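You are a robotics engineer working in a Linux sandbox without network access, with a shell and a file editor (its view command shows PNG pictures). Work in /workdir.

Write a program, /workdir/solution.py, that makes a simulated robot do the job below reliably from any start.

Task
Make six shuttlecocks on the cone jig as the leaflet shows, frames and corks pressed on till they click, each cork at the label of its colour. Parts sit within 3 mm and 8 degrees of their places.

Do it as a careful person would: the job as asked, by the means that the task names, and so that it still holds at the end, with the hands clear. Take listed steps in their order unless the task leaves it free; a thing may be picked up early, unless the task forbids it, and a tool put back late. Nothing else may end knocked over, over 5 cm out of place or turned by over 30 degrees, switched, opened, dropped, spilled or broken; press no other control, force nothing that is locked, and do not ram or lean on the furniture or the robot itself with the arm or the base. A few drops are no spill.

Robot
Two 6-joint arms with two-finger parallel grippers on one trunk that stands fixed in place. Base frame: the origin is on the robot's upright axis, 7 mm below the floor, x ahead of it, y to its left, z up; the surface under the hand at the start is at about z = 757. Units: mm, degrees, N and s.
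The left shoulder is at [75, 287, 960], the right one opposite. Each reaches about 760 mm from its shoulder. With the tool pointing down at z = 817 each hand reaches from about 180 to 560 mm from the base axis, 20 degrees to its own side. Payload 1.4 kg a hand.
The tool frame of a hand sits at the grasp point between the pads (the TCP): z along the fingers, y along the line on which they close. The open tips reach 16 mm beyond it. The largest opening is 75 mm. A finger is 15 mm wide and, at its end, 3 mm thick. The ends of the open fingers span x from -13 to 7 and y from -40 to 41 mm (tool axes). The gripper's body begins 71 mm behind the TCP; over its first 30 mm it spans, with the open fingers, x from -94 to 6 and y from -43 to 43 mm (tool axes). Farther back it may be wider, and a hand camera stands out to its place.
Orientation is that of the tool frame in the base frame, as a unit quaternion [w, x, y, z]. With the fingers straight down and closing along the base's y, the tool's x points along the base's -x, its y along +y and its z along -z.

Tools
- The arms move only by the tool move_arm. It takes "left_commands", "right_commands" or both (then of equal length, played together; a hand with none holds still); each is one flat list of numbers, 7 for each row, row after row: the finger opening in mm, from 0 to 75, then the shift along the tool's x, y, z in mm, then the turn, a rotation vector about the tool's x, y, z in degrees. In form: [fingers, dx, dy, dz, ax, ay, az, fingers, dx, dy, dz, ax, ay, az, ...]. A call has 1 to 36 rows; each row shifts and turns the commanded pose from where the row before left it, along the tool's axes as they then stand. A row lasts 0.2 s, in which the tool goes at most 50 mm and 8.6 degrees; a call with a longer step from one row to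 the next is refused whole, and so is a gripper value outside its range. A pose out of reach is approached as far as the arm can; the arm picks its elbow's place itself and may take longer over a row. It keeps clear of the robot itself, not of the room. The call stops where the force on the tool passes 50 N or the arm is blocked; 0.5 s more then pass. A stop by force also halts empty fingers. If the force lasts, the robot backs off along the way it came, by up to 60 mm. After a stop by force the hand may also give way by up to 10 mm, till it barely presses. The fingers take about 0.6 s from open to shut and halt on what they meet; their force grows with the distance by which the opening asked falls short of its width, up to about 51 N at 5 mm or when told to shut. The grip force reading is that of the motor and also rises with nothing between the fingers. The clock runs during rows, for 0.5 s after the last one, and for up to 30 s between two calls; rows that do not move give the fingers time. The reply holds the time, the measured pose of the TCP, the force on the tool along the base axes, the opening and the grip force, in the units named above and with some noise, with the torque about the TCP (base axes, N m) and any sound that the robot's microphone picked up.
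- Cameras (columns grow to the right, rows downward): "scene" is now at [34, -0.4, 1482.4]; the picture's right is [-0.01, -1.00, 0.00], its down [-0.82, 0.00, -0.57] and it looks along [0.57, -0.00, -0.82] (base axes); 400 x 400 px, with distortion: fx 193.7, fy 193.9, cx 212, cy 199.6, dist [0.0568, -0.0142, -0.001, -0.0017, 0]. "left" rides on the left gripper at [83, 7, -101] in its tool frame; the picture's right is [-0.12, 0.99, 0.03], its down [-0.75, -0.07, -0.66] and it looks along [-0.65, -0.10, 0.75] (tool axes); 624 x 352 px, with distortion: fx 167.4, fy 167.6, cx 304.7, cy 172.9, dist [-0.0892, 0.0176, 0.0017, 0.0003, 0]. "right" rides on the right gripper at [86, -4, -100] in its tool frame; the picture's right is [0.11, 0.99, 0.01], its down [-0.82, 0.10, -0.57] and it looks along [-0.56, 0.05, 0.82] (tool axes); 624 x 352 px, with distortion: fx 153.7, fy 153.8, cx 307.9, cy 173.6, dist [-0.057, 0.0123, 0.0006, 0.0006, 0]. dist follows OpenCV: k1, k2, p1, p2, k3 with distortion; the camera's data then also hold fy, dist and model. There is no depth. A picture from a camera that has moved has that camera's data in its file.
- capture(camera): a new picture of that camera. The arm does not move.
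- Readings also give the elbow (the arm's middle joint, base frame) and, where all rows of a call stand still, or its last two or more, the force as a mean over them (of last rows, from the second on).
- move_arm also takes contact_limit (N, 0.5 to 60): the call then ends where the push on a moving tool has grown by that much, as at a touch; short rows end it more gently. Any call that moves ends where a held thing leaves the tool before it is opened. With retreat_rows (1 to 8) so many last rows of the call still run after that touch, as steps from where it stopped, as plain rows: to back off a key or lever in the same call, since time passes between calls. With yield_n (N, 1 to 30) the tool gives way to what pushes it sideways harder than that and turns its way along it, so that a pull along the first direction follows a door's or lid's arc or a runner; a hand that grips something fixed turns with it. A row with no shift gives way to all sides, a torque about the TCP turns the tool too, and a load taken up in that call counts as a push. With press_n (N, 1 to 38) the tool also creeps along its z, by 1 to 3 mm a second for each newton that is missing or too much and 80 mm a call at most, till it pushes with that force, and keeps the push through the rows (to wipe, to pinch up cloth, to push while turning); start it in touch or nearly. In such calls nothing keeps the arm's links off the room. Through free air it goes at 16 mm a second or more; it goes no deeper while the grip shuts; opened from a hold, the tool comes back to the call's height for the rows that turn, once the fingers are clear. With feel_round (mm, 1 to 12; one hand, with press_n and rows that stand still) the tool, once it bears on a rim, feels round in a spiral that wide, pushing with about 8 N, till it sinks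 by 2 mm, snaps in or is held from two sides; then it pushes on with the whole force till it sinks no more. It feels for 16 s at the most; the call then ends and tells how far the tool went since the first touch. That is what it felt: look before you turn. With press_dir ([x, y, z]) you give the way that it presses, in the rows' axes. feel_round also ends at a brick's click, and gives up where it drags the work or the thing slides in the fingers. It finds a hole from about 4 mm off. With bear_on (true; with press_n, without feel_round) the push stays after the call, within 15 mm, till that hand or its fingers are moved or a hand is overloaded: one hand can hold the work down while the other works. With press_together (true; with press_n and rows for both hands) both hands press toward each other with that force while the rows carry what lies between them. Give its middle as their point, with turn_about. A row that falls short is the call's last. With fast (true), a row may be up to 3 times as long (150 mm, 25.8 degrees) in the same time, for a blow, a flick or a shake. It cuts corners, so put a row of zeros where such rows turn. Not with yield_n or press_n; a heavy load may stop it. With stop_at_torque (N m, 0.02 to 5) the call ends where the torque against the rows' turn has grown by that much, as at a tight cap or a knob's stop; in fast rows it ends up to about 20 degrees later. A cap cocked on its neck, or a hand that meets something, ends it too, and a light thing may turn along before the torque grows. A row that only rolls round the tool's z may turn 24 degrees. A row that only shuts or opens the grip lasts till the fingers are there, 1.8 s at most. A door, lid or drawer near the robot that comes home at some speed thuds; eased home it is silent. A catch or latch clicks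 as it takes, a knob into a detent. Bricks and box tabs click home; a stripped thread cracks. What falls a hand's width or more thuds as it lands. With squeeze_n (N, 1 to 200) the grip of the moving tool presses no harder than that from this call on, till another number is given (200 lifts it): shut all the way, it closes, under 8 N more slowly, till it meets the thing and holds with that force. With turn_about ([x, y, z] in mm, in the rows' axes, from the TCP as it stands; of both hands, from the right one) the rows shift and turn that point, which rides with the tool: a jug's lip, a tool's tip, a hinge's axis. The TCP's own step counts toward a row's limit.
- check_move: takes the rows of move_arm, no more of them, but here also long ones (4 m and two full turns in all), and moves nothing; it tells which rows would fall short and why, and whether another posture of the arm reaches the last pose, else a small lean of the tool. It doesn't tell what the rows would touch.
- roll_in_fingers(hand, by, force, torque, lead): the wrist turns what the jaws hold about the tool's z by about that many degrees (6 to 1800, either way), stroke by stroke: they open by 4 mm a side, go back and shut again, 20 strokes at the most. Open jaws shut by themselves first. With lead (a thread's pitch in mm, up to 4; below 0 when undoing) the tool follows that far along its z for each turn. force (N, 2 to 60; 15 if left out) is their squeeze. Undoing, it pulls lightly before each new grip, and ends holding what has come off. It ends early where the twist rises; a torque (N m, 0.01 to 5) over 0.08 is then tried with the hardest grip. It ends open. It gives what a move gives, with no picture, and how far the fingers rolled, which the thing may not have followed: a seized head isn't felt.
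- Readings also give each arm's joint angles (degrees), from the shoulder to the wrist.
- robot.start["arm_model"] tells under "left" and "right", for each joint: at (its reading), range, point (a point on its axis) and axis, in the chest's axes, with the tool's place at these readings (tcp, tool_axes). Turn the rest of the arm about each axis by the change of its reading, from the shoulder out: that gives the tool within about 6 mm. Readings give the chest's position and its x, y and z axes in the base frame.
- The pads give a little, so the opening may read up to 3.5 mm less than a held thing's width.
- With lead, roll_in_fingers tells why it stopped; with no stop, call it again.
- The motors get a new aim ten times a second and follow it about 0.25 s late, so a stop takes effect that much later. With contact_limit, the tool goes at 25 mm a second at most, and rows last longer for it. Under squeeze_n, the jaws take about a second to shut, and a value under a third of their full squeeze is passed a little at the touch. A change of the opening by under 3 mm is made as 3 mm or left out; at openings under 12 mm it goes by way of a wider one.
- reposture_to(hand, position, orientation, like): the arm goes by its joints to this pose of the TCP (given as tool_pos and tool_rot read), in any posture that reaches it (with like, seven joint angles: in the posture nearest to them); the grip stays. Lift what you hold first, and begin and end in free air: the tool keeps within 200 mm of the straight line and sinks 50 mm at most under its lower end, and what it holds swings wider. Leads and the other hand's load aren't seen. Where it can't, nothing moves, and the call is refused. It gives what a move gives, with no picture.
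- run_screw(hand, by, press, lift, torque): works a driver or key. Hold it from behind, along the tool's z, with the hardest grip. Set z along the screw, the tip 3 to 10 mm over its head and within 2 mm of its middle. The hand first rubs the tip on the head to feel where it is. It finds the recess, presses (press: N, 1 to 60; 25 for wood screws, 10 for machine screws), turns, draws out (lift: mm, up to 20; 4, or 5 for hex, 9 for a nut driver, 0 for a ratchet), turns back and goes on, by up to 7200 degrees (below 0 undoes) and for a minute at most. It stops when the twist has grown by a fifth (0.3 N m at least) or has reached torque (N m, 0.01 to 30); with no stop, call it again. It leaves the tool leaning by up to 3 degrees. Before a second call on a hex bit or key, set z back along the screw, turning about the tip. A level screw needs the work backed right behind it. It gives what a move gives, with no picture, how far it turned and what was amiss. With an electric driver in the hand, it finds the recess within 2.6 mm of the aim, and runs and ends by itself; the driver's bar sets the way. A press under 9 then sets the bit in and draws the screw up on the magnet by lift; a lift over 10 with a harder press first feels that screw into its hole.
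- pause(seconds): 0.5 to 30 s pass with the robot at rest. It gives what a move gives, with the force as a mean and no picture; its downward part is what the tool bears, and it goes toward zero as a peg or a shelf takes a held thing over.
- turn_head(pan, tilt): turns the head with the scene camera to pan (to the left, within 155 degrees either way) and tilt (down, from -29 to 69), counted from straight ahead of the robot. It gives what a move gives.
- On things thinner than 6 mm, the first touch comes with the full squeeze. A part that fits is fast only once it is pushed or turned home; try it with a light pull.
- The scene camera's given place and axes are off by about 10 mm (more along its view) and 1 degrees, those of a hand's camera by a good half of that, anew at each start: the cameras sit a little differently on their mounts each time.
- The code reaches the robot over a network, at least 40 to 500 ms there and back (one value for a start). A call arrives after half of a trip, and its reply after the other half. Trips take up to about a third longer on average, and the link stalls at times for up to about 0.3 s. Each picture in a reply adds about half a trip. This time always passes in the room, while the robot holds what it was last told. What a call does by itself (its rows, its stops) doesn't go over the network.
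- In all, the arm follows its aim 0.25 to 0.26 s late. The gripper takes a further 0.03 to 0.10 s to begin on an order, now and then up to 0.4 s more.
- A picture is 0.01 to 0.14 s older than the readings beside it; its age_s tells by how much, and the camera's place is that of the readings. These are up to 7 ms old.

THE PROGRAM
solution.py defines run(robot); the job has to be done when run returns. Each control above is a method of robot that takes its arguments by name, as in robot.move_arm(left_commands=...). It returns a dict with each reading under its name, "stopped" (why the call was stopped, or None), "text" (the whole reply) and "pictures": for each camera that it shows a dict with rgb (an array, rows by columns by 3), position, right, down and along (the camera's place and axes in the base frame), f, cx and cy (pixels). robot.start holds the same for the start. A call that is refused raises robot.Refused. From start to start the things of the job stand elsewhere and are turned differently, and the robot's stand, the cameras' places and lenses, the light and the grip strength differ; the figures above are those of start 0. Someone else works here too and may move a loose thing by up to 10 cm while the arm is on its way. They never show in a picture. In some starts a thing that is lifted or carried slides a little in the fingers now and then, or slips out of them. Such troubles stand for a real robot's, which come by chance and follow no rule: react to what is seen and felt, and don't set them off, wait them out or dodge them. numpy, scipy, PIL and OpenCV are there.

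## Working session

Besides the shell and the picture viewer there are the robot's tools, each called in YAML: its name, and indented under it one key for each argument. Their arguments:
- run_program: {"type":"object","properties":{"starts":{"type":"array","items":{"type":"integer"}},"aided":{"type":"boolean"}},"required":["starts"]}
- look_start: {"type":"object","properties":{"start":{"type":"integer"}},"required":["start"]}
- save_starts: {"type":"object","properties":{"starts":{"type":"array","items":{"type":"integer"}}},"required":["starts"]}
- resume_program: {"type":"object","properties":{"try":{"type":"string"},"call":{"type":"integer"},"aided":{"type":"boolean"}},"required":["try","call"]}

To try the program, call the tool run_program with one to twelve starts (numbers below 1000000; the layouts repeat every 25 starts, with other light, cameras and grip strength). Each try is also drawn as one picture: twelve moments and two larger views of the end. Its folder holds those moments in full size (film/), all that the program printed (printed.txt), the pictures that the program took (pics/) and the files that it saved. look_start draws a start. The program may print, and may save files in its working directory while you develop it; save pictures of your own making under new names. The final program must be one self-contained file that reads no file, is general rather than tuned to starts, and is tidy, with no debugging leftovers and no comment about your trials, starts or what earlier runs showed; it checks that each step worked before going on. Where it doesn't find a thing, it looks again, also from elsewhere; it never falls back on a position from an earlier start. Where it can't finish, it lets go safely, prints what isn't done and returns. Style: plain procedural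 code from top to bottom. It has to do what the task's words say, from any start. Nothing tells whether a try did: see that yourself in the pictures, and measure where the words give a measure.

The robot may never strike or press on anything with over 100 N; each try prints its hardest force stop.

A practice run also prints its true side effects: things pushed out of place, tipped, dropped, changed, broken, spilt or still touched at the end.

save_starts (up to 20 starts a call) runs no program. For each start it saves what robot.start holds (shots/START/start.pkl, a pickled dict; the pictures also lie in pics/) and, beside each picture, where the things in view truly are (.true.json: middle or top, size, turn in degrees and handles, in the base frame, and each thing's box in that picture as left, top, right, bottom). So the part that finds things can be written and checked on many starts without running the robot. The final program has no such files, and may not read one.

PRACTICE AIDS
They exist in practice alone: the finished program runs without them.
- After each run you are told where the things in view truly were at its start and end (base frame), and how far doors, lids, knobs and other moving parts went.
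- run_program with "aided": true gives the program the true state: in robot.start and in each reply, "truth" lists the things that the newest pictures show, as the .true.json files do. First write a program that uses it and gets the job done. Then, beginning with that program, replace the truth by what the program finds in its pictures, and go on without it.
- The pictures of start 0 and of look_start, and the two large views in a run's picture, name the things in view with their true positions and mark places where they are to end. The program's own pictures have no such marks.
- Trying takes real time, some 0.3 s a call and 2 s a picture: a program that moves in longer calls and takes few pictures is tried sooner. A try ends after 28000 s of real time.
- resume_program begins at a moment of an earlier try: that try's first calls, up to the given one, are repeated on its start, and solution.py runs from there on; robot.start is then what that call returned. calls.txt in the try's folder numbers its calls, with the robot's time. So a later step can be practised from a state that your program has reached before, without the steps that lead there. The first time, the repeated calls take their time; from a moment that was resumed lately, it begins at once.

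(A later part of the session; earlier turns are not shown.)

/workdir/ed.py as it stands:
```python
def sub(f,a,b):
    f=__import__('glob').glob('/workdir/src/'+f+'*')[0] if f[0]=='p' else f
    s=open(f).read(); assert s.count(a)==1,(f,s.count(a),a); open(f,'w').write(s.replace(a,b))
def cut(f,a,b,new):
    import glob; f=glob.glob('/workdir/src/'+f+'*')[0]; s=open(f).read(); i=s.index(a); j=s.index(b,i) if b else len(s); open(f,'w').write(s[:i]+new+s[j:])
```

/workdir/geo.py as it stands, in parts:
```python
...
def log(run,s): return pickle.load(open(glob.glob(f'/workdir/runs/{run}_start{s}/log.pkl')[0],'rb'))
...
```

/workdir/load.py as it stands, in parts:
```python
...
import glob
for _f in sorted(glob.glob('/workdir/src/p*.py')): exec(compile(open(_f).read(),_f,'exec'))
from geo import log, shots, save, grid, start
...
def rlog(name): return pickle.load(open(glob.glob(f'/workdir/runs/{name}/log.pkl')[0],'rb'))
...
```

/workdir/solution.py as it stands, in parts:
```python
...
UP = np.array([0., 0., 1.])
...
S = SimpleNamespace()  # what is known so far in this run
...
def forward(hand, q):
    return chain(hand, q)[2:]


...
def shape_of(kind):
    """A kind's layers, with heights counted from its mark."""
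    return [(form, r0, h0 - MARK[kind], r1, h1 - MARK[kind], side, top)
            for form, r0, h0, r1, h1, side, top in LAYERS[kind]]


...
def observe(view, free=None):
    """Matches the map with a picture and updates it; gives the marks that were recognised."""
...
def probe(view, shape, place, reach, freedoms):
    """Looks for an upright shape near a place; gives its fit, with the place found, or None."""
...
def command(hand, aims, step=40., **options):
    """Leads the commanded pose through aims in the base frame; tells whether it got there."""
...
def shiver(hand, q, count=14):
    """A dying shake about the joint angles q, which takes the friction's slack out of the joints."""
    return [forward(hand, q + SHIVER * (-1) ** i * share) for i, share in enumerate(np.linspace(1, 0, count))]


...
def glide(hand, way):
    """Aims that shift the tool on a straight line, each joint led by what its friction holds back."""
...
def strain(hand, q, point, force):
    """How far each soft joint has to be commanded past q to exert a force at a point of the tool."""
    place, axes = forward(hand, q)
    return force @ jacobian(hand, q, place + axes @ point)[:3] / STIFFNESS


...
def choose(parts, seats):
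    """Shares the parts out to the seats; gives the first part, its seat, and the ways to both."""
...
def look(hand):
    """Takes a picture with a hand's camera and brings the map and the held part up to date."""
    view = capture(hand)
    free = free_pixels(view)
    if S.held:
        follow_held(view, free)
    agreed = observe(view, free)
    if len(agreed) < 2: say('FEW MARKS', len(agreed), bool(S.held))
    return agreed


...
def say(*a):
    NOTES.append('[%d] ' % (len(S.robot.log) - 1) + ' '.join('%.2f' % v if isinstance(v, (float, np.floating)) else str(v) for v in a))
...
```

```bash
cd /workdir && cat > t71.py <<'E'
exec(open('/workdir/load.py').read())
import re
for f in sorted(glob.glob('runs/0[12]*/log.pkl')):
    n=f.split('/')[1]
    try: L=rlog(n)
    except Exception as e: continue
    for i,(nm,kw,d) in enumerate(L):
        if d.get('stopped') and 'force' in d['stopped']:
            h='left' if 'left_commands' in kw else 'right'
            print(n,i,len(kw[h+'_commands'])//7,kw.get('squeeze_n'),d[h+'_opening'],d['stopped'][40:200],'|',re.findall(r'stops so far.*',d['text']))
E
python3 t71.py | cut -c1-300 | tail -30
```

```text
014_start6 343 7 None 10.0  on the tool passed its limit at 50 N (the readings are from after the stop); the commanded pose is now the measured one | ['stops so far: 3, the hardest at 50 N']
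017_start19 272 9 None 26.6  on the tool passed its limit at 83 N (the readings are from after the stop); the commanded pose is now the measured one | ['stops so far: 1, the hardest at 83 N']
017_start23 30 3 None 40.1 on the tool passed its limit at 50 N (the readings are from after the stop); the commanded pose is now the measured one | ['stops so far: 1, the hardest at 50 N']
017_start5 242 3 None 9.2 on the tool passed its limit at 50 N (the readings are from after the stop); the commanded pose is now the measured one | ['stops so far: 1, the hardest at 50 N']
023_start133 562 5 None 10.9  on the tool passed its limit at 178 N (the readings are from after the stop); the commanded pose is now the measured one | ['stops so far: 2, the hardest at 178 N']
023_start133 592 3 10.0 10.9  on the tool passed its limit at 50 N (the readings are from after the stop); the commanded pose is now the measured one | ['stops so far: 3, the hardest at 178 N']
023_start133 664 4 None 1.0  on the tool passed its limit at 247 N (the readings are from after the stop); the commanded pose is now the measured one | ['stops so far: 4, the hardest at 247 N']
023_start133 1017 3 10.0 10.9  on the tool passed its limit at 50 N (the readings are from after the stop); the commanded pose is now the measured one | ['stops so far: 5, the hardest at 247 N']
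023_start133 1097 4 None 0.0  on the tool passed its limit at 124 N (the readings are from after the stop); the commanded pose is now the measured one | ['stops so far: 6, the hardest at 247 N']
024_start166 236 3 10.0 10.6 on the tool passed its limit at 50 N (the readings are from after the stop); the commanded pose is now the measured one | ['stops so far: 1, the hardest at 50 N']
027_start218 291 3 10.0 11.2 on the tool passed its limit at 50 N (the readings are from after the stop); the commanded pose is now the measured one | ['stops so far: 1, the hardest at 50 N']
027_start218 322 3 10.0 13.3  on the tool passed its limit at 50 N (the readings are from after the stop); the commanded pose is now the measured one | ['stops so far: 2, the hardest at 50 N']
027_start224 238 3 10.0 10.3  on the tool passed its limit at 50 N (the readings are from after the stop); the commanded pose is now the measured one | ['stops so far: 1, the hardest at 50 N']
```

```bash
cd /workdir && cp -r src old/src027 && python3 - <<'E'
from ed import sub, cut
sub('p4', """            match = probe(view, shape_of(kind), place, reach, 3)
            if match and match.likeness > .3 and abs(match.place[2] - place[2]) < 7:
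                options.append((match.score + match.likeness - .05 * abs(match.place[2] - place[2]), kind, match.place))
""", """            match = probe(view, shape_of(kind), place, reach, 3)
            rise = abs(match.place[2] - place[2]) if match else np.inf
            if rise < 7 and (match.likeness > .3 or kind == part.kind and not part.misses and match.score > .5):
                options.append((match.score + match.likeness - .05 * rise, kind, match.place))
""")
E
cat > mkfinal.py <<'E'
import glob,re
s=''.join(open(f).read().rstrip('\n')+'\n\n\n' for f in sorted(glob.glob('/workdir/src/p*.py')))
s=s.replace("""    agreed = observe(view, free)
    if len(agreed) < 2: say('FEW MARKS', len(agreed), bool(S.held))
    return agreed
""","    observe(view, free)\n")
s=re.sub(r"    else:\n +say\('HELD UNFIT'.*\n","",s)
s=re.sub(r"(?m)^ +say\(.*\n","",s)
assert 'say(' not in s
open('/workdir/solution.py','w').write(s.rstrip('\n')+'\n')
E
grep -n 'look(hand)' src/*.py | grep -v '^\S* *look(hand)$'; python3 mkfinal.py && python3 -c "import solution" && wc solution.py && awk 'length>120{print FILENAME": "FNR": "length}' solution.py; python3 -m pyflakes solution.py 2>&1 | head; python3 - <<'E'
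import ast,re
s=open('/workdir/solution.py').read(); t=ast.parse(s)
names=[n.name for n in t.body if isinstance(n,ast.FunctionDef)]+[x.id for n in t.body if isinstance(n,ast.Assign) for tg in n.targets for x in ast.walk(tg) if isinstance(x,ast.Name)]
loads=[n.id for n in ast.walk(t) if isinstance(n,ast.Name) and isinstance(n.ctx,ast.Load)]
print('unused',[n for n in names if n not in loads])
import builtins
for f in [n for n in t.body if isinstance(n,ast.FunctionDef)]:
    st={n.id for n in ast.walk(f) if isinstance(n,ast.Name) and isinstance(n.ctx,ast.Store)}|{a.arg for n in ast.walk(f) if isinstance(n,ast.arguments) for a in n.args+n.kwonlyargs+[x for x in (n.vararg,n.kwarg) if x]}|{n.name for n in ast.walk(f) if isinstance(n,ast.FunctionDef) and n is not f}
    ld={n.id for n in ast.walk(f) if isinstance(n,ast.Name) and isinstance(n.ctx,ast.Load)}
    un=st-ld-{'_'}; und=ld-st-set(names)-set(dir(builtins))-{'np','cv2','ndimage','Rotation','SimpleNamespace','combinations','linear_sum_assignment'}
    if un or und: print(f.name,'unused',un,'undefined',und)
E
```

```text
src/p8_job.py:32:def look(hand):
 1795 10539 81231 solution.py
solution.py: 1120: 126
solution.py: 1761: 123
python3.13: No module named pyflakes
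unused ['run']
find_leaflet unused {'count'} undefined set()
```

```bash
cd /workdir && cat src/p2_kin.py src/p3_vision.py src/p5_scene.py
```

```text
# ---------------------------------------------------------------- kinematics

def shoulder(hand):
    return np.array([60., 300. * SIDE[hand], SHOULDER_HEIGHT])


def tool_axes(yaw, tilt):
    """Fingers down and leaning by tilt toward the bearing yaw, closing on a level line."""
    return rot([0, 0, np.radians(yaw)]) @ rot([0, np.radians(180 - tilt), 0])


def bearing(hand, point):
    way = point[:2] - shoulder(hand)[:2]
    return np.degrees(np.arctan2(way[1], way[0]))


def chain(hand, q):
    """For six joint angles in radians: the joints' pivots and axes, and the tool's pose."""
    swing = rot([0, 0, q[0]])
    upper = swing @ rot([0, q[1], 0])
    fore = upper @ rot([0, q[2] - np.pi / 2, 0])
    wrist = fore @ rot([0, q[3] - np.pi / 2, 0])
    flange = wrist @ rot([q[4], 0, 0]) @ rot([0, 0, q[5]])
    pivots = np.cumsum([shoulder(hand), 20 * swing[:, 0], UPPER_ARM * upper[:, 2], fore @ FOREARM,
                        -WRIST * wrist[:, 2], np.zeros(3)], 0)
    hinges = np.array([UP, swing[:, 1], swing[:, 1], swing[:, 1], wrist[:, 0], flange[:, 2]])
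    return pivots, hinges, pivots[-1] + flange @ WRIST_TO_TCP, flange @ FLIP


def forward(hand, q):
    return chain(hand, q)[2:]


def jacobian(hand, q, point):
    """How a point that rides on the tool shifts, and how the tool turns, with each joint."""
    pivots, hinges = chain(hand, q)[:2]
    return np.hstack([np.cross(hinges, point - pivots), hinges]).T


def inverse(hand, place, axes):
    """Joint angles for a tool pose in the base frame, and the reach left over."""
    flange = axes @ FLIP
    w = place - flange @ WRIST_TO_TCP - shoulder(hand)
    swing = np.arctan2(w[1], w[0])
    m = rot([0, 0, -swing]) @ flange
    pitch = np.arctan2(m[0, 2], m[2, 2])
    out, up = np.hypot(w[0], w[1]) - 20 + WRIST * np.sin(pitch), w[2] + WRIST * np.cos(pitch)
    fore, span = length(FOREARM), np.hypot(out, up)
    bend = np.arccos(np.clip((span ** 2 - UPPER_ARM ** 2 - fore ** 2) / (2 * UPPER_ARM * fore), -1, 1))
    lift = np.arctan2(out, up) - np.arctan2(fore * np.sin(bend), UPPER_ARM + fore * np.cos(bend))
    elbow = bend + STRAIGHT_ELBOW
    q = np.array([swing, lift, elbow, pitch + np.pi - lift - elbow,
                  -np.arcsin(np.clip(m[1, 2], -1, 1)), np.arctan2(m[1, 0], m[1, 1])])
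    return q, UPPER_ARM + fore - span


def read_joints(hand, reply):
    a = reply[hand + '_joint angles']
    side = SIDE[hand]
    return np.radians([-side * a[0], a[1], a[3], a[4], side * (a[5] - 90), side * a[6]])


def read_pose(hand, reply):
    w, x, y, z = reply[hand + '_tool_rot']
    return np.array(reply[hand + '_tool_pos'], float), Rotation.from_quat([x, y, z, w]).as_matrix()


def joint_errors(x, hand, q):
    """By how much the true joint angles differ from the readings q."""
    errors = x[ARM[hand]]
    loads = np.array([np.sin(q[1]), np.cos(q[1] + q[2] - np.pi / 2) - 1, np.sin(q[1] + q[2] + q[3])])
    trim = np.linalg.lstsq(jacobian(hand, q, shoulder(hand)), errors[BASE], rcond=None)[0]
    trim *= TRIM_LIMIT / max(TRIM_LIMIT, np.abs(trim).max())
    return errors[JOINTS] + errors[PLAY] + np.r_[0, errors[SAG] * loads, 0, 0] + trim


def corrected(x, hand, q, place, axes):
    """The true tool pose in the table frame, for a pose as it is read at the joint angles q."""
    read_place, read_axes = forward(hand, q)
    true_place, true_axes = forward(hand, q + joint_errors(x, hand, q))
    return place - read_place + true_place - x[TABLE] * UP, true_axes @ read_axes.T @ axes


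def joints_for(hand, place, axes):
    """The joint readings at which the tool truly has a pose, and the reach left over."""
    true_q, spare = inverse(hand, place + S.x[TABLE] * UP, axes)
    q = true_q.copy()
    for _ in range(5):
        q[2] = max(q[2], STRAIGHT_ELBOW + .05)
        q = true_q - joint_errors(S.x, hand, q)
    return q, spare


def as_read(hand, place, axes):
    """What the readings will say when the tool truly has this pose in the table frame."""
    return forward(hand, joints_for(hand, place, axes)[0])


def tool_pose(hand):
    return corrected(S.x, hand, read_joints(hand, S.reply), *read_pose(hand, S.reply))


def spare_reach(hand, place, axes):
    """How much farther the arm could stretch or fold at this pose; below zero if it can't get there."""
    q, spare = joints_for(hand, place, axes)
    if np.any(np.abs(q) > JOINT_LIMITS):
        return -100.
    return min(spare, 64 * max(q[2] - STRAIGHT_ELBOW, 0) ** 2, 4 + 200 * (JOINT_LIMITS[2] - q[2]))


# ---------------------------------------------------------------- matching models with pictures

def make_lens(picture):
    matrix = np.array([[picture['f'], 0, picture['cx']],
                       [0, picture.get('fy', picture['f']), picture['cy']], [0, 0, 1.]])
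    dist = np.array(picture.get('dist', np.zeros(5)), float)
    rows, columns = picture['rgb'].shape[:2]
    grid = np.stack(np.meshgrid(np.arange(columns), np.arange(rows)), -1).astype(float)
    flat = cv2.undistortPointsIter(grid.reshape(-1, 1, 2), matrix, dist, None, None, (3, 60, 1e-9))
    rays = np.dstack([flat.reshape(rows, columns, 2), np.ones((rows, columns))])
    rays /= np.linalg.norm(rays, axis=2, keepdims=True)
    return SimpleNamespace(matrix=matrix, dist=dist, rays=rays.astype(np.float32),
                           size=np.array([columns, rows]), f=picture['f'])


def pixel(lens, points):
    """Column and row of points given in the camera's frame."""
    z = np.maximum(points[..., 2], np.hypot(points[..., 0], points[..., 1]) / 3.3 + 1e-6)
    x, y = points[..., 0] / z, points[..., 1] / z
    k1, k2, p1, p2, k3 = lens.dist
    r2 = np.minimum(x * x + y * y, 7.)
    gain = 1 + r2 * (k1 + r2 * (k2 + r2 * k3))
    bent = np.stack([x * gain + 2 * p1 * x * y + p2 * (r2 + 2 * x * x),
                     y * gain + p1 * (r2 + 2 * y * y) + 2 * p2 * x * y], -1)
    return bent * np.diag(lens.matrix)[:2] + lens.matrix[:2, 2]


def ray(lens, uv):
    return unit(cv2.getRectSubPix(lens.rays, (1, 1), (float(uv[0]), float(uv[1])))[0, 0].astype(float))


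def shape_of(kind):
    """A kind's layers, with heights counted from its mark."""
    return [(form, r0, h0 - MARK[kind], r1, h1 - MARK[kind], side, top)
            for form, r0, h0, r1, h1, side, top in LAYERS[kind]]


def stack_shape(level):
    """The layers of the first parts of a shuttlecock, with heights from the crown's mark."""
    rise = {kind: SEATED[kind] - SEATED['crown'] - MARK['crown'] for kind in KINDS}
    return [(form, r0, h0 + rise[kind], r1, h1 + rise[kind], side, top)
            for kind in KINDS[:level] for form, r0, h0, r1, h1, side, top in LAYERS[kind]]


def outline(lens, shape, centre, axes):
    """Pixels whose hull encloses a shape; centre and axes are in the camera's frame."""
    rings = [ring for layer in shape for ring in (layer[1:3], layer[3:5])]
    if shape[-1][0] == 'dome':
        radius, height = rings[-1]
        rings += [(radius * np.cos(a), height + radius * np.sin(a)) for a in (.5, 1., 1.5)]
    a = np.linspace(0, 2 * np.pi, 16, endpoint=False)
    points = np.vstack([np.c_[r * np.cos(a), r * np.sin(a), a * 0 + h] for r, h in rings])
    if shape[0][0] == 'label':
        points[:, 0] = np.clip(points[:, 0], -LABEL_HALF[0], LABEL_HALF[0])
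    return pixel(lens, centre + S.x[SCALE] * points @ axes.T)


def window(lens, pixels, margin):
    low = np.clip(np.floor(pixels.min(0) - margin).astype(int), 0, lens.size)
    high = np.clip(np.ceil(pixels.max(0) + margin + 1).astype(int), 0, lens.size)
    return slice(low[1], high[1]), slice(low[0], high[0])


def hide(free, pixels, margin=2):
    hull = cv2.convexHull(np.round(pixels).astype(np.int32))
    cv2.fillConvexPoly(free, hull, 0)
    cv2.polylines(free, [hull], True, 0, 2 * margin + 1)


def inside(distance):
    """Share of each pixel in which a signed distance is below zero."""
    slope = np.hypot(*np.gradient(distance))
    return np.clip(.5 - distance / np.maximum(slope, 1e-6), 0, 1)


def draw(shape, rays, centre, axes):
    """The faces of a shape as [coverage, usual brightness, shading terms]."""
    eye = (-(centre @ axes) / S.x[SCALE]).astype(np.float32)
    rays = rays @ axes.astype(np.float32)
    dx, dy, dz = np.moveaxis(rays, 2, 0)
    if shape[0][0] == 'label':
        x, y = eye[0] - dx * eye[2] / np.minimum(dz, -.02), eye[1] - dy * eye[2] / np.minimum(dz, -.02)
        label, text = (inside(x - a) * inside(-x - a) * inside(np.abs(y) - b) for a, b in (LABEL_HALF, TEXT_HALF))
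        return [[label - text, 1., [y / LABEL_HALF[1]]], [text, .7, [y / LABEL_HALF[1]]]]
    level, steep = np.hypot(dx, dy) + 1e-6, np.maximum(np.abs(dz), .06)
    miss = np.abs(eye[0] * dy - eye[1] * dx) / level
    nearest = eye[2] - dz * (eye[0] * dx + eye[1] * dy) / level ** 2
    slant, above = (level / steep) ** 2, eye[2] > 0
    across = unit(np.float32([eye[1], -eye[0], 0]))

    def circle(r, h):
        return inside(np.hypot(miss, (h - nearest) * level / steep) - r)

    def offsets(r, h):
        start = eye - np.float32([0, 0, h])
        offset = (start - rays * (rays @ start)[..., None]) / r
        return offset @ across, offset @ np.cross(unit(start), across)

    layers = []
    for form, r0, h0, r1, h1, side, top in shape if above else shape[::-1]:
        taper = (r1 - r0) / (h1 - h0)
        h = np.clip(nearest + taper * miss / np.sqrt(slant * np.maximum(slant - taper ** 2, 1e-12)), h0, h1)
        cover = circle(r0 + taper * (h - h0), h)
        u, v = np.clip(offsets((r0 + r1) / 2, h1 if form == 'dome' else (h0 + h1) / 2), -1.5, 1.5)
        if form == 'well':
            cover = circle(r1, h1)
            through = np.minimum(cover, circle(r0, h0))
            new = [[cover - through, side, [u]], [through, top, [v]]]
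        elif form == 'ring':
            cover = np.maximum(cover - np.minimum(circle(RING_BORE, h0), circle(RING_BORE, h1)), 0)
            new = [[cover, side, [u, v]]]
        elif form == 'ribs':
            new = [[cover * (1 - layers[-1][0][0]), side, [u * u]]]
            cover = 0
        elif form == 'dome':
            cover = np.maximum(cover, inside(np.hypot(u, v) - 1) * inside(v - .15))
            new = [[cover, side, [u, v, np.sqrt(np.maximum(1.05 - u * u - v * v, .05))]]]
        elif form == 'skirt':
            new = [[cover, side, [u, v, u * u]]]
        else:
            lid = np.minimum(circle(r1, h1) if above else circle(r0, h0), cover)
            new = [[cover - lid, side, [u]], [lid, top, [u, v]]]
        for face in sum(layers, []):
            face[0] = face[0] * (1 - cover)
        layers.append(new)
    return sum(layers if above else layers[::-1], [])


def template(faces):
    return blur(sum(cover * grey for cover, grey, _ in faces).astype(np.float32), .8)


def shading_terms(faces):
    return np.dstack([cover * term for cover, _, terms in faces for term in [1] + terms]).astype(np.float32)


def detail(image, sigma):
    return image - blur(image, sigma)


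def free_detail(image, free):
    """The fine detail of the free pixels, untouched by what covers the others."""
    mask = free.astype(np.float32)
    return (image - blur(image * mask[..., None], 2.5) / (blur(mask, 2.5)[..., None] + 1e-6)) * mask[..., None]


def match_map(view, shape, centre, axes, radius):
    """Correlation of the drawn shape with the picture, for shifts of up to radius pixels."""
    rows, columns = window(view.lens, outline(view.lens, shape, centre, axes), 3)
    rays = view.lens.rays[rows, columns]
    if min(rays.shape[:2]) < 6:
        return np.zeros((2 * radius + 1, 2 * radius + 1), np.float32)
    image = view.vivid if shape[0][0] == 'label' else view.bright
    padded = cv2.copyMakeBorder(image, radius, radius, radius, radius, cv2.BORDER_CONSTANT)
    area = padded[rows.start:rows.stop + 2 * radius, columns.start:columns.stop + 2 * radius]
    return cv2.matchTemplate(area, detail(template(draw(shape, rays, centre, axes)), 4), cv2.TM_CCOEFF_NORMED)


def search(view, shape, centre, axes, radius):
    """The centre, moved across the picture to where the shape matches best."""
    scores = match_map(view, shape, centre, axes, radius)
    dv, du = np.mgrid[-radius:radius + 1, -radius:radius + 1]
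    best = np.argmax(scores - .1 * (du ** 2 + dv ** 2) / radius ** 2)
    return ray(view.lens, pixel(view.lens, centre) + [du.flat[best], dv.flat[best]]) * length(centre)


def fit(view, free, shape, centre, axes, freedoms=3):
    """Fits a shape to the picture to a fraction of a pixel, each face with a colour of its own.

    The freedoms are, in this order: two across the picture, the distance, and two of tilt.
    Gives its centre and axes in the camera's frame, their covariance, and the share of the
    picture's detail that the shape explains; or None if too little of it is in free view.
    """
    lens, distance = view.lens, length(centre)
    area = window(lens, outline(lens, shape, centre, axes), 5)
    rays = lens.rays[area]
    if min(rays.shape[:2]) < 8:
        return None
    data = free_detail((view.chroma if shape[0][0] == 'label' else view.rgb)[area], free[area])
    crisp = draw(shape, rays, centre, axes)[shape[0][0] == 'skirt':]
    near = cv2.dilate((sum(face[0] for face in crisp) > .3).astype(np.uint8), disc_kernel(3)) > 0
    used = near & (free[area] > 0)
    if used.sum() < max(30, .45 * near.sum()):
        return None
    along = centre / distance
    across = unit(np.cross([0, 1, 0], along))
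    steps = np.zeros((5, 6))
    steps[:3, :3] = np.array([across * .2 / lens.f, np.cross(along, across) * .2 / lens.f, along * .01]) * distance
    steps[3:, 3:] = .01 * axes.T[:2]
    steps, leash = steps[:freedoms], 1 / np.array([15., 15., 3., 15., 15.])[:freedoms] ** 2
    wanted, weight, total = data[used], np.ones(used.sum()), np.zeros(len(steps))
    for _ in range(2 + 2 * freedoms):
        terms = shading_terms(draw(shape, rays, centre, axes))
        basis = free_detail(blur(terms, .7), free[area])[used].astype(float)
        for _ in range(2):
            weighted = basis * weight[:, None]
            solver = np.linalg.solve(weighted.T @ basis + .02 * np.eye(basis.shape[1]), weighted.T)
            colours = solver @ wanted
            rest = wanted - basis @ colours
            energy = np.zeros(used.shape, np.float32)
            energy[used] = (rest ** 2).sum(1)
            energy = blur(energy, 1.)[used]
            weight = 1 / (1 + energy / (4 * np.median(energy) + 1e-6))
        slopes = []
        for step in steps:
            change = shading_terms(draw(shape, rays, centre + step[:3], rot(step[3:]) @ axes)) - terms
            slope = free_detail(blur(change @ colours.astype(np.float32), .7), free[area])[used]
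            slopes.append(slope - basis @ (solver @ slope))
        slopes = np.array(slopes)
        noise = 10 * weight @ (rest ** 2).sum(1) / weight.sum() + 1e-6
        information = np.einsum('n,knc,lnc->kl', weight, slopes, slopes) / noise
        pull = np.einsum('n,knc,nc->k', weight, slopes, rest) / noise
        move = np.linalg.solve(information + np.diag(leash), pull - leash * total)
        move *= min(1, 5 / (np.abs(move).max() + 1e-9))
        total += move
        centre, axes = centre + move @ steps[:, :3], rot(move @ steps[:, 3:]) @ axes
        if np.abs(move).max() < .1:
            break
    score = 1 - (rest ** 2).sum() / ((wanted ** 2).sum() + 1e-6)
    spread = steps.T @ np.linalg.inv(information + 1e-4 * np.eye(len(steps))) @ steps
    sideways = .15 ** 2 + (.15 * distance / lens.f) ** 2
    spread[:3, :3] += sideways * np.eye(3) + (.008 * distance / max(score, .2)) ** 2 * np.outer(along, along)
    return SimpleNamespace(centre=centre, axes=axes, spread=spread, score=score)


def recognised(shape, match):
    """Whether a fit is good enough; close up, feathers and print show that the models lack."""
    return bool(match) and match.score > min(.5, length(match.centre) / (19 * shape[0][1]))


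def pattern_of(rgb, mask):
    return unit(np.tanh(10 * free_detail(np.log(np.maximum(blur(rgb, .6), 0) + 12), mask)).ravel())


def take_imprint(view, shape, centre, axes):
    """How a part in the fingers looks, and the points in the camera's frame that its pixels show."""
    area = window(view.lens, outline(view.lens, shape, centre, axes), 2)
    faces = draw([layer for layer in shape if layer[0] != 'ribs'], view.lens.rays[area], centre, axes)
    mask = (sum(face[0] for face in faces) > .3).astype(np.uint8)
    mask = cv2.dilate(mask, disc_kernel(int(shape[0][0] == 'ring'))) * free_pixels(view)[area]
    return SimpleNamespace(points=view.lens.rays[area] * (length(centre) - 8), mask=mask,
                           pattern=pattern_of(view.rgb[area], mask))


def likeness_to(imprint, view, shift):
    """How well a picture shows the part of an imprint, shifted in the camera's frame."""
    pixels = pixel(view.lens, imprint.points + shift).astype(np.float32)
    return imprint.pattern @ pattern_of(cv2.remap(view.rgb, pixels, None, cv2.INTER_CUBIC), imprint.mask)


def finger_corners(hand, opening):
    """The outline of both fingers in the tool frame."""
    signs = np.array([[SIDE[hand]], [-SIDE[hand]]])
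    return np.stack([FINGERS[..., 0], signs * (FINGERS[..., 1] + opening / 2), FINGERS[..., 2]], -1)


def mount_of(hand, error):
    place, axes = S.mount[hand]
    return place + error[:3], rot(error[3:]) @ axes


def finger_edges(hand, opening, error):
    """Pixels along the fingers' outline and their outward normals, for a given mount error."""
    points, ways = [], []
    for corners in finger_corners(hand, opening):
        for a, b, count in zip(corners, corners[1:], (4, 10, 5, 2, 4, 10)):
            points.append(a + np.outer(np.arange(1, count + 1) / (count + 1), b - a))
            ways.append(np.tile((b - a) * np.sign(corners[0, 1]), (count, 1)))
    place, axes = mount_of(hand, error)
    points, ways = np.vstack(points) - place, np.vstack(ways)
    pixels = pixel(S.lens[hand], points @ axes)
    along = pixel(S.lens[hand], (points + .01 * ways) @ axes) - pixels
    return pixels, along[:, ::-1] * [-1, 1] / np.linalg.norm(along, axis=1, keepdims=True)


def rise_across(image, pixels, normals, shifts):
    def sample(extra):
        spots = pixels[:, None] + normals[:, None] * (shifts + extra)[:, None]
        return ndimage.map_coordinates(image, [spots[..., 1], spots[..., 0]], order=1, mode='nearest')
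    return sample(.7) - sample(-.7)


def find_mount(hand, views):
    """The error of the hand camera's given mount, from where it sees the open fingers."""
    opening = views[0].opening
    images = [blur(view.rgb[..., 1], .6) for view in views]
    coarse = np.log(blur(np.mean(images, 0), 2.) + 10)
    span = np.arange(-16., 17., 2.)
    guesses = [np.array([x, y, z, 0, 0, 0]) for x in span for y in span for z in span]
    error = max(guesses, key=lambda guess: np.minimum(
        rise_across(coarse, *finger_edges(hand, opening, guess), np.zeros(1)), .2).sum())
    sigma = np.array([6., 6., 6., .008, .008, .008])
    for reach in (5., 4., 3., 2., 2., 2.):
        pixels, normals = finger_edges(hand, opening, error)
        shifts = np.arange(-reach, reach + .01, .1)
        rises = np.vstack([rise_across(image, pixels, normals, shifts) for image in images])
        rises = ndimage.gaussian_filter1d(rises, 3, axis=1)
        found = shifts[rises.argmax(1)]
        weight = ((rises.max(1) > 6) & (np.abs(found) < reach - .05)) / (.01 * reach ** 3 + found ** 2)
        slopes = np.stack([((finger_edges(hand, opening, error + step)[0] - pixels) * normals).sum(1)
                           for step in np.diag(sigma * .01)], 1) * 100
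        slopes = np.tile(slopes, (len(images), 1))
        weighted = .25 * slopes.T * weight
        error = error + sigma * np.linalg.solve(weighted @ slopes + np.eye(6), weighted @ found - error / sigma)
    return error


def free_pixels(view):
    """Mask of the pixels that the gripper doesn't cover."""
    free = np.zeros(view.rgb.shape[:2], np.uint8)
    free[2:-2, 2:-2] = 1
    if view.camera in HANDS:
        place, axes = mount_of(view.camera, S.x[ARM[view.camera]][MOUNT])
        for corners in finger_corners(view.camera, view.opening):
            pixels = pixel(view.lens, (np.vstack([corners, corners[-1] - [15, 0, 25]]) - place) @ axes)
            hide(free, pixels[2:])
            hide(free, pixels[[0, 1, 2, 6, 7]])
        body = np.array([[x, y, z] for x in (-60, 6) for y in (-45, 45) for z in (-68, -130)])
        hide(free, pixel(view.lens, (body - place) @ axes))
    return free


# ---------------------------------------------------------------- overview from the head camera

def table_points(view, height):
    """For every pixel, the point at this height over the table that it shows."""
    eye, axes = camera_pose(S.x, view)
    ways = view.lens.rays @ axes.T
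    return eye[:2] + ways[..., :2] * (height - eye[2]) / np.minimum(ways[..., 2:], -.01)


def sample(view, image, points):
    """The values that an image of this view has at points in the table frame."""
    eye, axes = camera_pose(S.x, view)
    u, v = np.moveaxis(pixel(view.lens, (points - eye) @ axes), -1, 0)
    return ndimage.map_coordinates(image.astype(np.float32), [v, u], order=1, mode='nearest')


def mesh(xs, ys, height):
    return np.stack(np.meshgrid(xs, ys, [height], indexing='ij'), -1)[:, :, 0]


def greenness_of(view):
    """How green each pixel is, from 0 for grey to 1 for the table, and the table's colour."""
    def green(rgb):
        return np.log(rgb[..., 1] ** 2 / rgb[..., 0] / rgb[..., 2])

    x, y = np.moveaxis(table_points(view, 0.), -1, 0)
    smooth = blur(view.rgb, .8) + 1
    middle = smooth[(x > 280) & (x < 700) & (y > -550) & (y < 350)]
    colour, grey = np.median(middle, 0), np.percentile(green(middle), 12)
    return (green(smooth) - grey) / (green(colour) - grey), colour


def split_table(view):
    """Masks of the bare green table and of its whole top, and the table's colour."""
    greenness, colour = greenness_of(view)
    within = inland(table_points(view, 0.)).min(-1) > 4
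    bare = within & (greenness > .55) & (blur(view.rgb[..., 1], .8) > .2 * colour[1])
    blobs, _ = ndimage.label(ndimage.binary_opening(bare, iterations=2))
    largest = blobs == np.argmax(np.bincount(blobs.ravel())[1:]) + 1
    top = np.zeros(bare.shape, np.uint8)
    cv2.fillConvexPoly(top, cv2.convexHull(cv2.findNonZero(largest.astype(np.uint8))), 1)
    return bare & (top > 0), top > 0, colour


def find_jig(view):
    """Enters the dark plate in the map; tells whether its cones and labels are seen there."""
    greenness, colour = greenness_of(view)
    dark = np.clip(1 - greenness, 0, 1) * (blur(view.rgb[..., 1], .8) < 1.2 * colour[1])
    grid = mesh(np.arange(150, 900, 4), np.arange(-480, 500, 4), PLATE_TOP)
    plan, options = sample(view, dark, grid), []
    for turn in np.radians(np.arange(-20, 21, 2)):
        for scale in np.arange(.88, 1.15, .03):
            points = mesh(np.arange(-200, 201, 4), np.arange(-220, 221, 4), 0) @ rot([0, 0, turn]) / scale
            beyond = (np.abs(points[..., :2]) - PLATE_HALF).max(-1)
            model = np.float32(beyond < 0)
            _, score, _, (column, row) = cv2.minMaxLoc(cv2.matchTemplate(plan - .42, model, cv2.TM_CCORR))
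            options.append((score, turn, scale, *grid[row + 50, column + 55, :2]))
    _, turn, scale, *middle = max(options)
    S.x[SCALE], S.x[JIG] = scale, np.r_[middle - rot([0, 0, turn])[:2, :2] @ PLATE_MIDDLE, turn]
    return sum(mark.found for mark in match_marks(view, free_pixels(view))) >= 6


def inland(points):
    """How far points lie inside the table's near edge and inside its left edge."""
    return (points[..., :2] - S.corner) @ S.table_axes * [1, -1]


def find_edges(view):
    """Notes the table's near left corner and the directions of its edges."""
    def edge(points, steps):
        profile = sample(view, greenness, middle + points).mean(1)
        fall = profile[:-4] - profile[4:]
        return fall.max(), steps[2 + np.argmax(fall)]

    greenness, middle, options = np.clip(greenness_of(view)[0], 0, 1.2), np.r_[S.x[JIG][:2], 0], []
    nearer, leftward = np.arange(-120, -400, -3), np.arange(220, 560, 3)
    for turn in np.radians(np.arange(-14, 14.1, .5)):
        axes = rot([0, 0, turn])
        near = edge(mesh(nearer, np.arange(-520, 250, 12), 0) @ axes.T, nearer)
        left = edge(mesh(np.arange(-160, 280, 10), leftward, 0).swapaxes(0, 1) @ axes.T, leftward)
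        options.append((near[0] + left[0], turn, near[1], left[1]))
    _, turn, *corner = max(options)
    S.table_axes = rot([0, 0, turn])[:2, :2]
    S.corner = middle[:2] + S.table_axes @ corner


def on_leaflet(along, height):
    return S.leaflet.foot + S.leaflet.axes @ [height * np.tan(LEAFLET_LEAN), along, height]


def find_leaflet(view, bare, pale):
    """Notes the foot line and the width of the standing leaflet."""
    blobs, count = ndimage.label(ndimage.binary_opening(ndimage.binary_fill_holes(pale), np.ones((3, 25))))
    sheet = blobs == np.argmax(np.bincount(blobs.ravel(), minlength=2)[1:]) + 1
    columns = np.flatnonzero(sheet.any(0))
    foot = table_points(view, 0.)[len(sheet) - 1 - np.argmax(sheet[::-1, columns], 0), columns]
    pairs = [(a, b) for a in foot[::4] for b in foot[::4] if a[1] - b[1] > 150]
    if not pairs:
        return
    foot = foot[max((np.abs((foot - a) @ unit((b - a)[::-1] * [1, -1])) < 7 for a, b in pairs), key=np.sum)]
    slope = np.polyfit(foot[:, 1], foot[:, 0], 1)[0]
    S.leaflet = SimpleNamespace(foot=np.r_[foot.mean(0), 0], axes=rot([0, 0, -np.arctan(slope)]))
    steps, ends = np.arange(150, 270, 2), []
    for side in (1, -1):
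        points = np.array([[on_leaflet(side * along, height) for height in range(6, 110, 4)] for along in steps])
        green = sample(view, bare, points).mean(1)
        ends.append(side * steps[np.argmin(np.cumsum(np.minimum(green, .6) - .15))])
    S.leaflet.foot, S.leaflet.half_width = on_leaflet(np.mean(ends), 0), (ends[0] - ends[1]) / 2


def find_surroundings(view):
    find_edges(view)
    bare, top, colour = split_table(view)
    find_leaflet(view, bare, top & ~bare & (blur(view.rgb[..., 0], .6) > 1.25 * colour[0]))


def whiteness(view):
    """How much paler than the bare table each pixel is; zero off the table and on the fixtures."""
    bare, top, colour = split_table(view)
    red = view.rgb[..., 0]
    ground = blur(red * bare, 5) / (blur(bare.astype(np.float32), 5) + 1e-3)
    ratio = colour[0] / colour[1]
    greyness = cv2.dilate(blur(red - ratio * view.rgb[..., 1], .8), disc_kernel(1)) / (1 - ratio)
    pale = np.minimum(red - ground, 1.5 * greyness) / np.sqrt(np.maximum(ground, 10) * colour[0])
    free = cv2.erode(top.astype(np.uint8), disc_kernel(1))
    eye, axes = camera_pose(S.x, view)
    plate = [on_jig(S.x, np.r_[PLATE_MIDDLE + PLATE_HALF * [a, b], PLATE_TOP]) for a in (-1, 1) for b in (-1, 1)]
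    hide(free, pixel(view.lens, (plate - eye) @ axes), 0)
    for mark in landmarks():
        if mark.seat:
            hide(free, outline(view.lens, mark.shape, (mark_places(S.x, [mark])[0] - eye) @ axes, axes.T), 1)
    for hand in HANDS:
        place, turn = tool_pose(hand)
        hide(free, pixel(view.lens, (place + hand_balls(hand, S.opening[hand])[:-4, :3] @ turn.T - eye) @ axes), 0)
    if S.leaflet:
        sheet = [on_leaflet(side * S.leaflet.half_width, height) for side in (-1, 1) for height in (0, 290)]
        hide(free, pixel(view.lens, (sheet - eye) @ axes), 1)
    return (np.maximum(pale, 0) * free).astype(np.float32)


def spot_parts(view, pale):
    """Explains the pale blobs of a picture as standing parts; gives (likeness, kind, place)."""
    eye, axes = camera_pose(S.x, view)
    pale, spotted = pale.copy(), []
    for _ in range(40):
        _, peak, _, uv = cv2.minMaxLoc(blur(pale, 2.5))
        if peak < .12:
            break
        padded, options = cv2.copyMakeBorder(pale, 6, 6, 6, 6, cv2.BORDER_CONSTANT), []
        for kind in KINDS:
            shape = shape_of(kind)
            centre = (np.r_[on_level(view, uv, HEIGHT[kind] / 2)[:2], MARK[kind] * S.x[SCALE]] - eye) @ axes
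            rows, columns = window(view.lens, outline(view.lens, shape, centre, axes.T), 3)
            model = template(draw(shape, view.lens.rays[rows, columns], centre, axes.T))
            area = padded[rows.start:rows.stop + 12, columns.start:columns.stop + 12]
            _, likeness, _, shift = cv2.minMaxLoc(cv2.matchTemplate(area, model, cv2.TM_CCOEFF_NORMED))
            gain = cv2.matchTemplate(area, model, cv2.TM_CCORR)[shift[1], shift[0]] / length(model)
            shift = np.array(shift) - 6
            place = on_level(view, pixel(view.lens, centre) + shift, MARK[kind] * S.x[SCALE])
            options.append((gain * likeness, likeness, kind, place, outline(view.lens, shape, centre, axes.T) + shift))
        _, likeness, kind, place, pixels = max(options, key=lambda option: option[0])
        spotted.append((likeness, kind, place))
        hide(pale, pixels, 1)
        cv2.circle(pale, uv, 2, 0, -1)
    return sorted(spotted, key=lambda spot: -spot[0])
```

```bash
cd /workdir && python3 - <<'E'
from ed import sub, cut
sub('p5', "blobs, count = ndimage.label(ndimage.binary_opening(ndimage.binary_fill", "blobs, _ = ndimage.label(ndimage.binary_opening(ndimage.binary_fill")
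sub('p6', """    command(hand, glide(hand, forward(hand, q)[0] - S.aim[hand][0]) + shiver(hand, q + strain(hand, q, point, -1.1 * UP), 10))
""", """    resting = q + strain(hand, q, point, -1.1 * UP)
    command(hand, glide(hand, forward(hand, q)[0] - S.aim[hand][0]) + shiver(hand, resting, 10))
""")
sub('p8', """        choice = None if doubtful else choose([part for part in S.parts if part.kind == kind and part.failures < 4], seats)
""", """        usable = [part for part in S.parts if part.kind == kind and part.failures < 4]
        choice = None if doubtful else choose(usable, seats)
""")
E
python3 mkfinal.py && python3 -c "import solution" && awk 'length>120' solution.py; grep -n 'print\|open(\|import ' solution.py; sed -n '/^def measure_held/,/^def take_outlook/p;/^def look/,/^def held_in/p' solution.py
```

```text
8:from itertools import combinations
9:from types import SimpleNamespace
11:import cv2
12:import numpy as np
13:from scipy import ndimage
14:from scipy.optimize import linear_sum_assignment
15:from scipy.spatial.transform import Rotation
474:    """Whether a fit is good enough; close up, feathers and print show that the models lack."""
482:def take_imprint(view, shape, centre, axes):
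492:def likeness_to(imprint, view, shift):
493:    """How well a picture shows the part of an imprint, shifted in the camera's frame."""
494:    pixels = pixel(view.lens, imprint.points + shift).astype(np.float32)
495:    return imprint.pattern @ pattern_of(cv2.remap(view.rgb, pixels, None, cv2.INTER_CUBIC), imprint.mask)
1407:        likeness_to(held.imprint, view, (held.slid + slide) * outward) - max(.02 * slide, -.08 * slide)))
1425:    held.imprint = take_imprint(view, *held_in_camera(hand))
1780:            print('Not done: %s lacks its %s.' % (cone, ', '.join(KINDS[seat.level:])))
1782:            print('Not sure: no upright cork is to be seen on %s.' % cone)
1788:        print('Not done: the cone jig was not found.')
def look(hand):
    """Takes a picture with a hand's camera and brings the map and the held part up to date."""
    view = capture(hand)
    free = free_pixels(view)
    if S.held:
        follow_held(view, free)
    observe(view, free)


def held_in_camera(hand):
def measure_held(hand):
    """Corrects the place of a part that has just been gripped, and notes how it looks there."""
    view, held = capture(hand), S.held
    shape, centre, axes = held_in_camera(hand)
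    match = fit(view, free_pixels(view), shape, centre, axes, 2)
    clear = held.part.kind == 'cork' or unit(centre) @ axes[:, 2] < -.17
    if clear and match and match.score > .15 and length(match.centre - centre) < 3:
        spread = axes @ np.diag([1., .5, .3]) ** 2 @ axes.T
        noise = .2 ** 2 * np.eye(3) + np.outer(centre, centre)
        change = spread @ np.linalg.solve(spread + noise, match.centre - centre)
        held.foot += mount_of(hand, S.x[ARM[hand]][MOUNT])[1] @ change
    held.imprint = take_imprint(view, *held_in_camera(hand))


def take_outlook(number):
```

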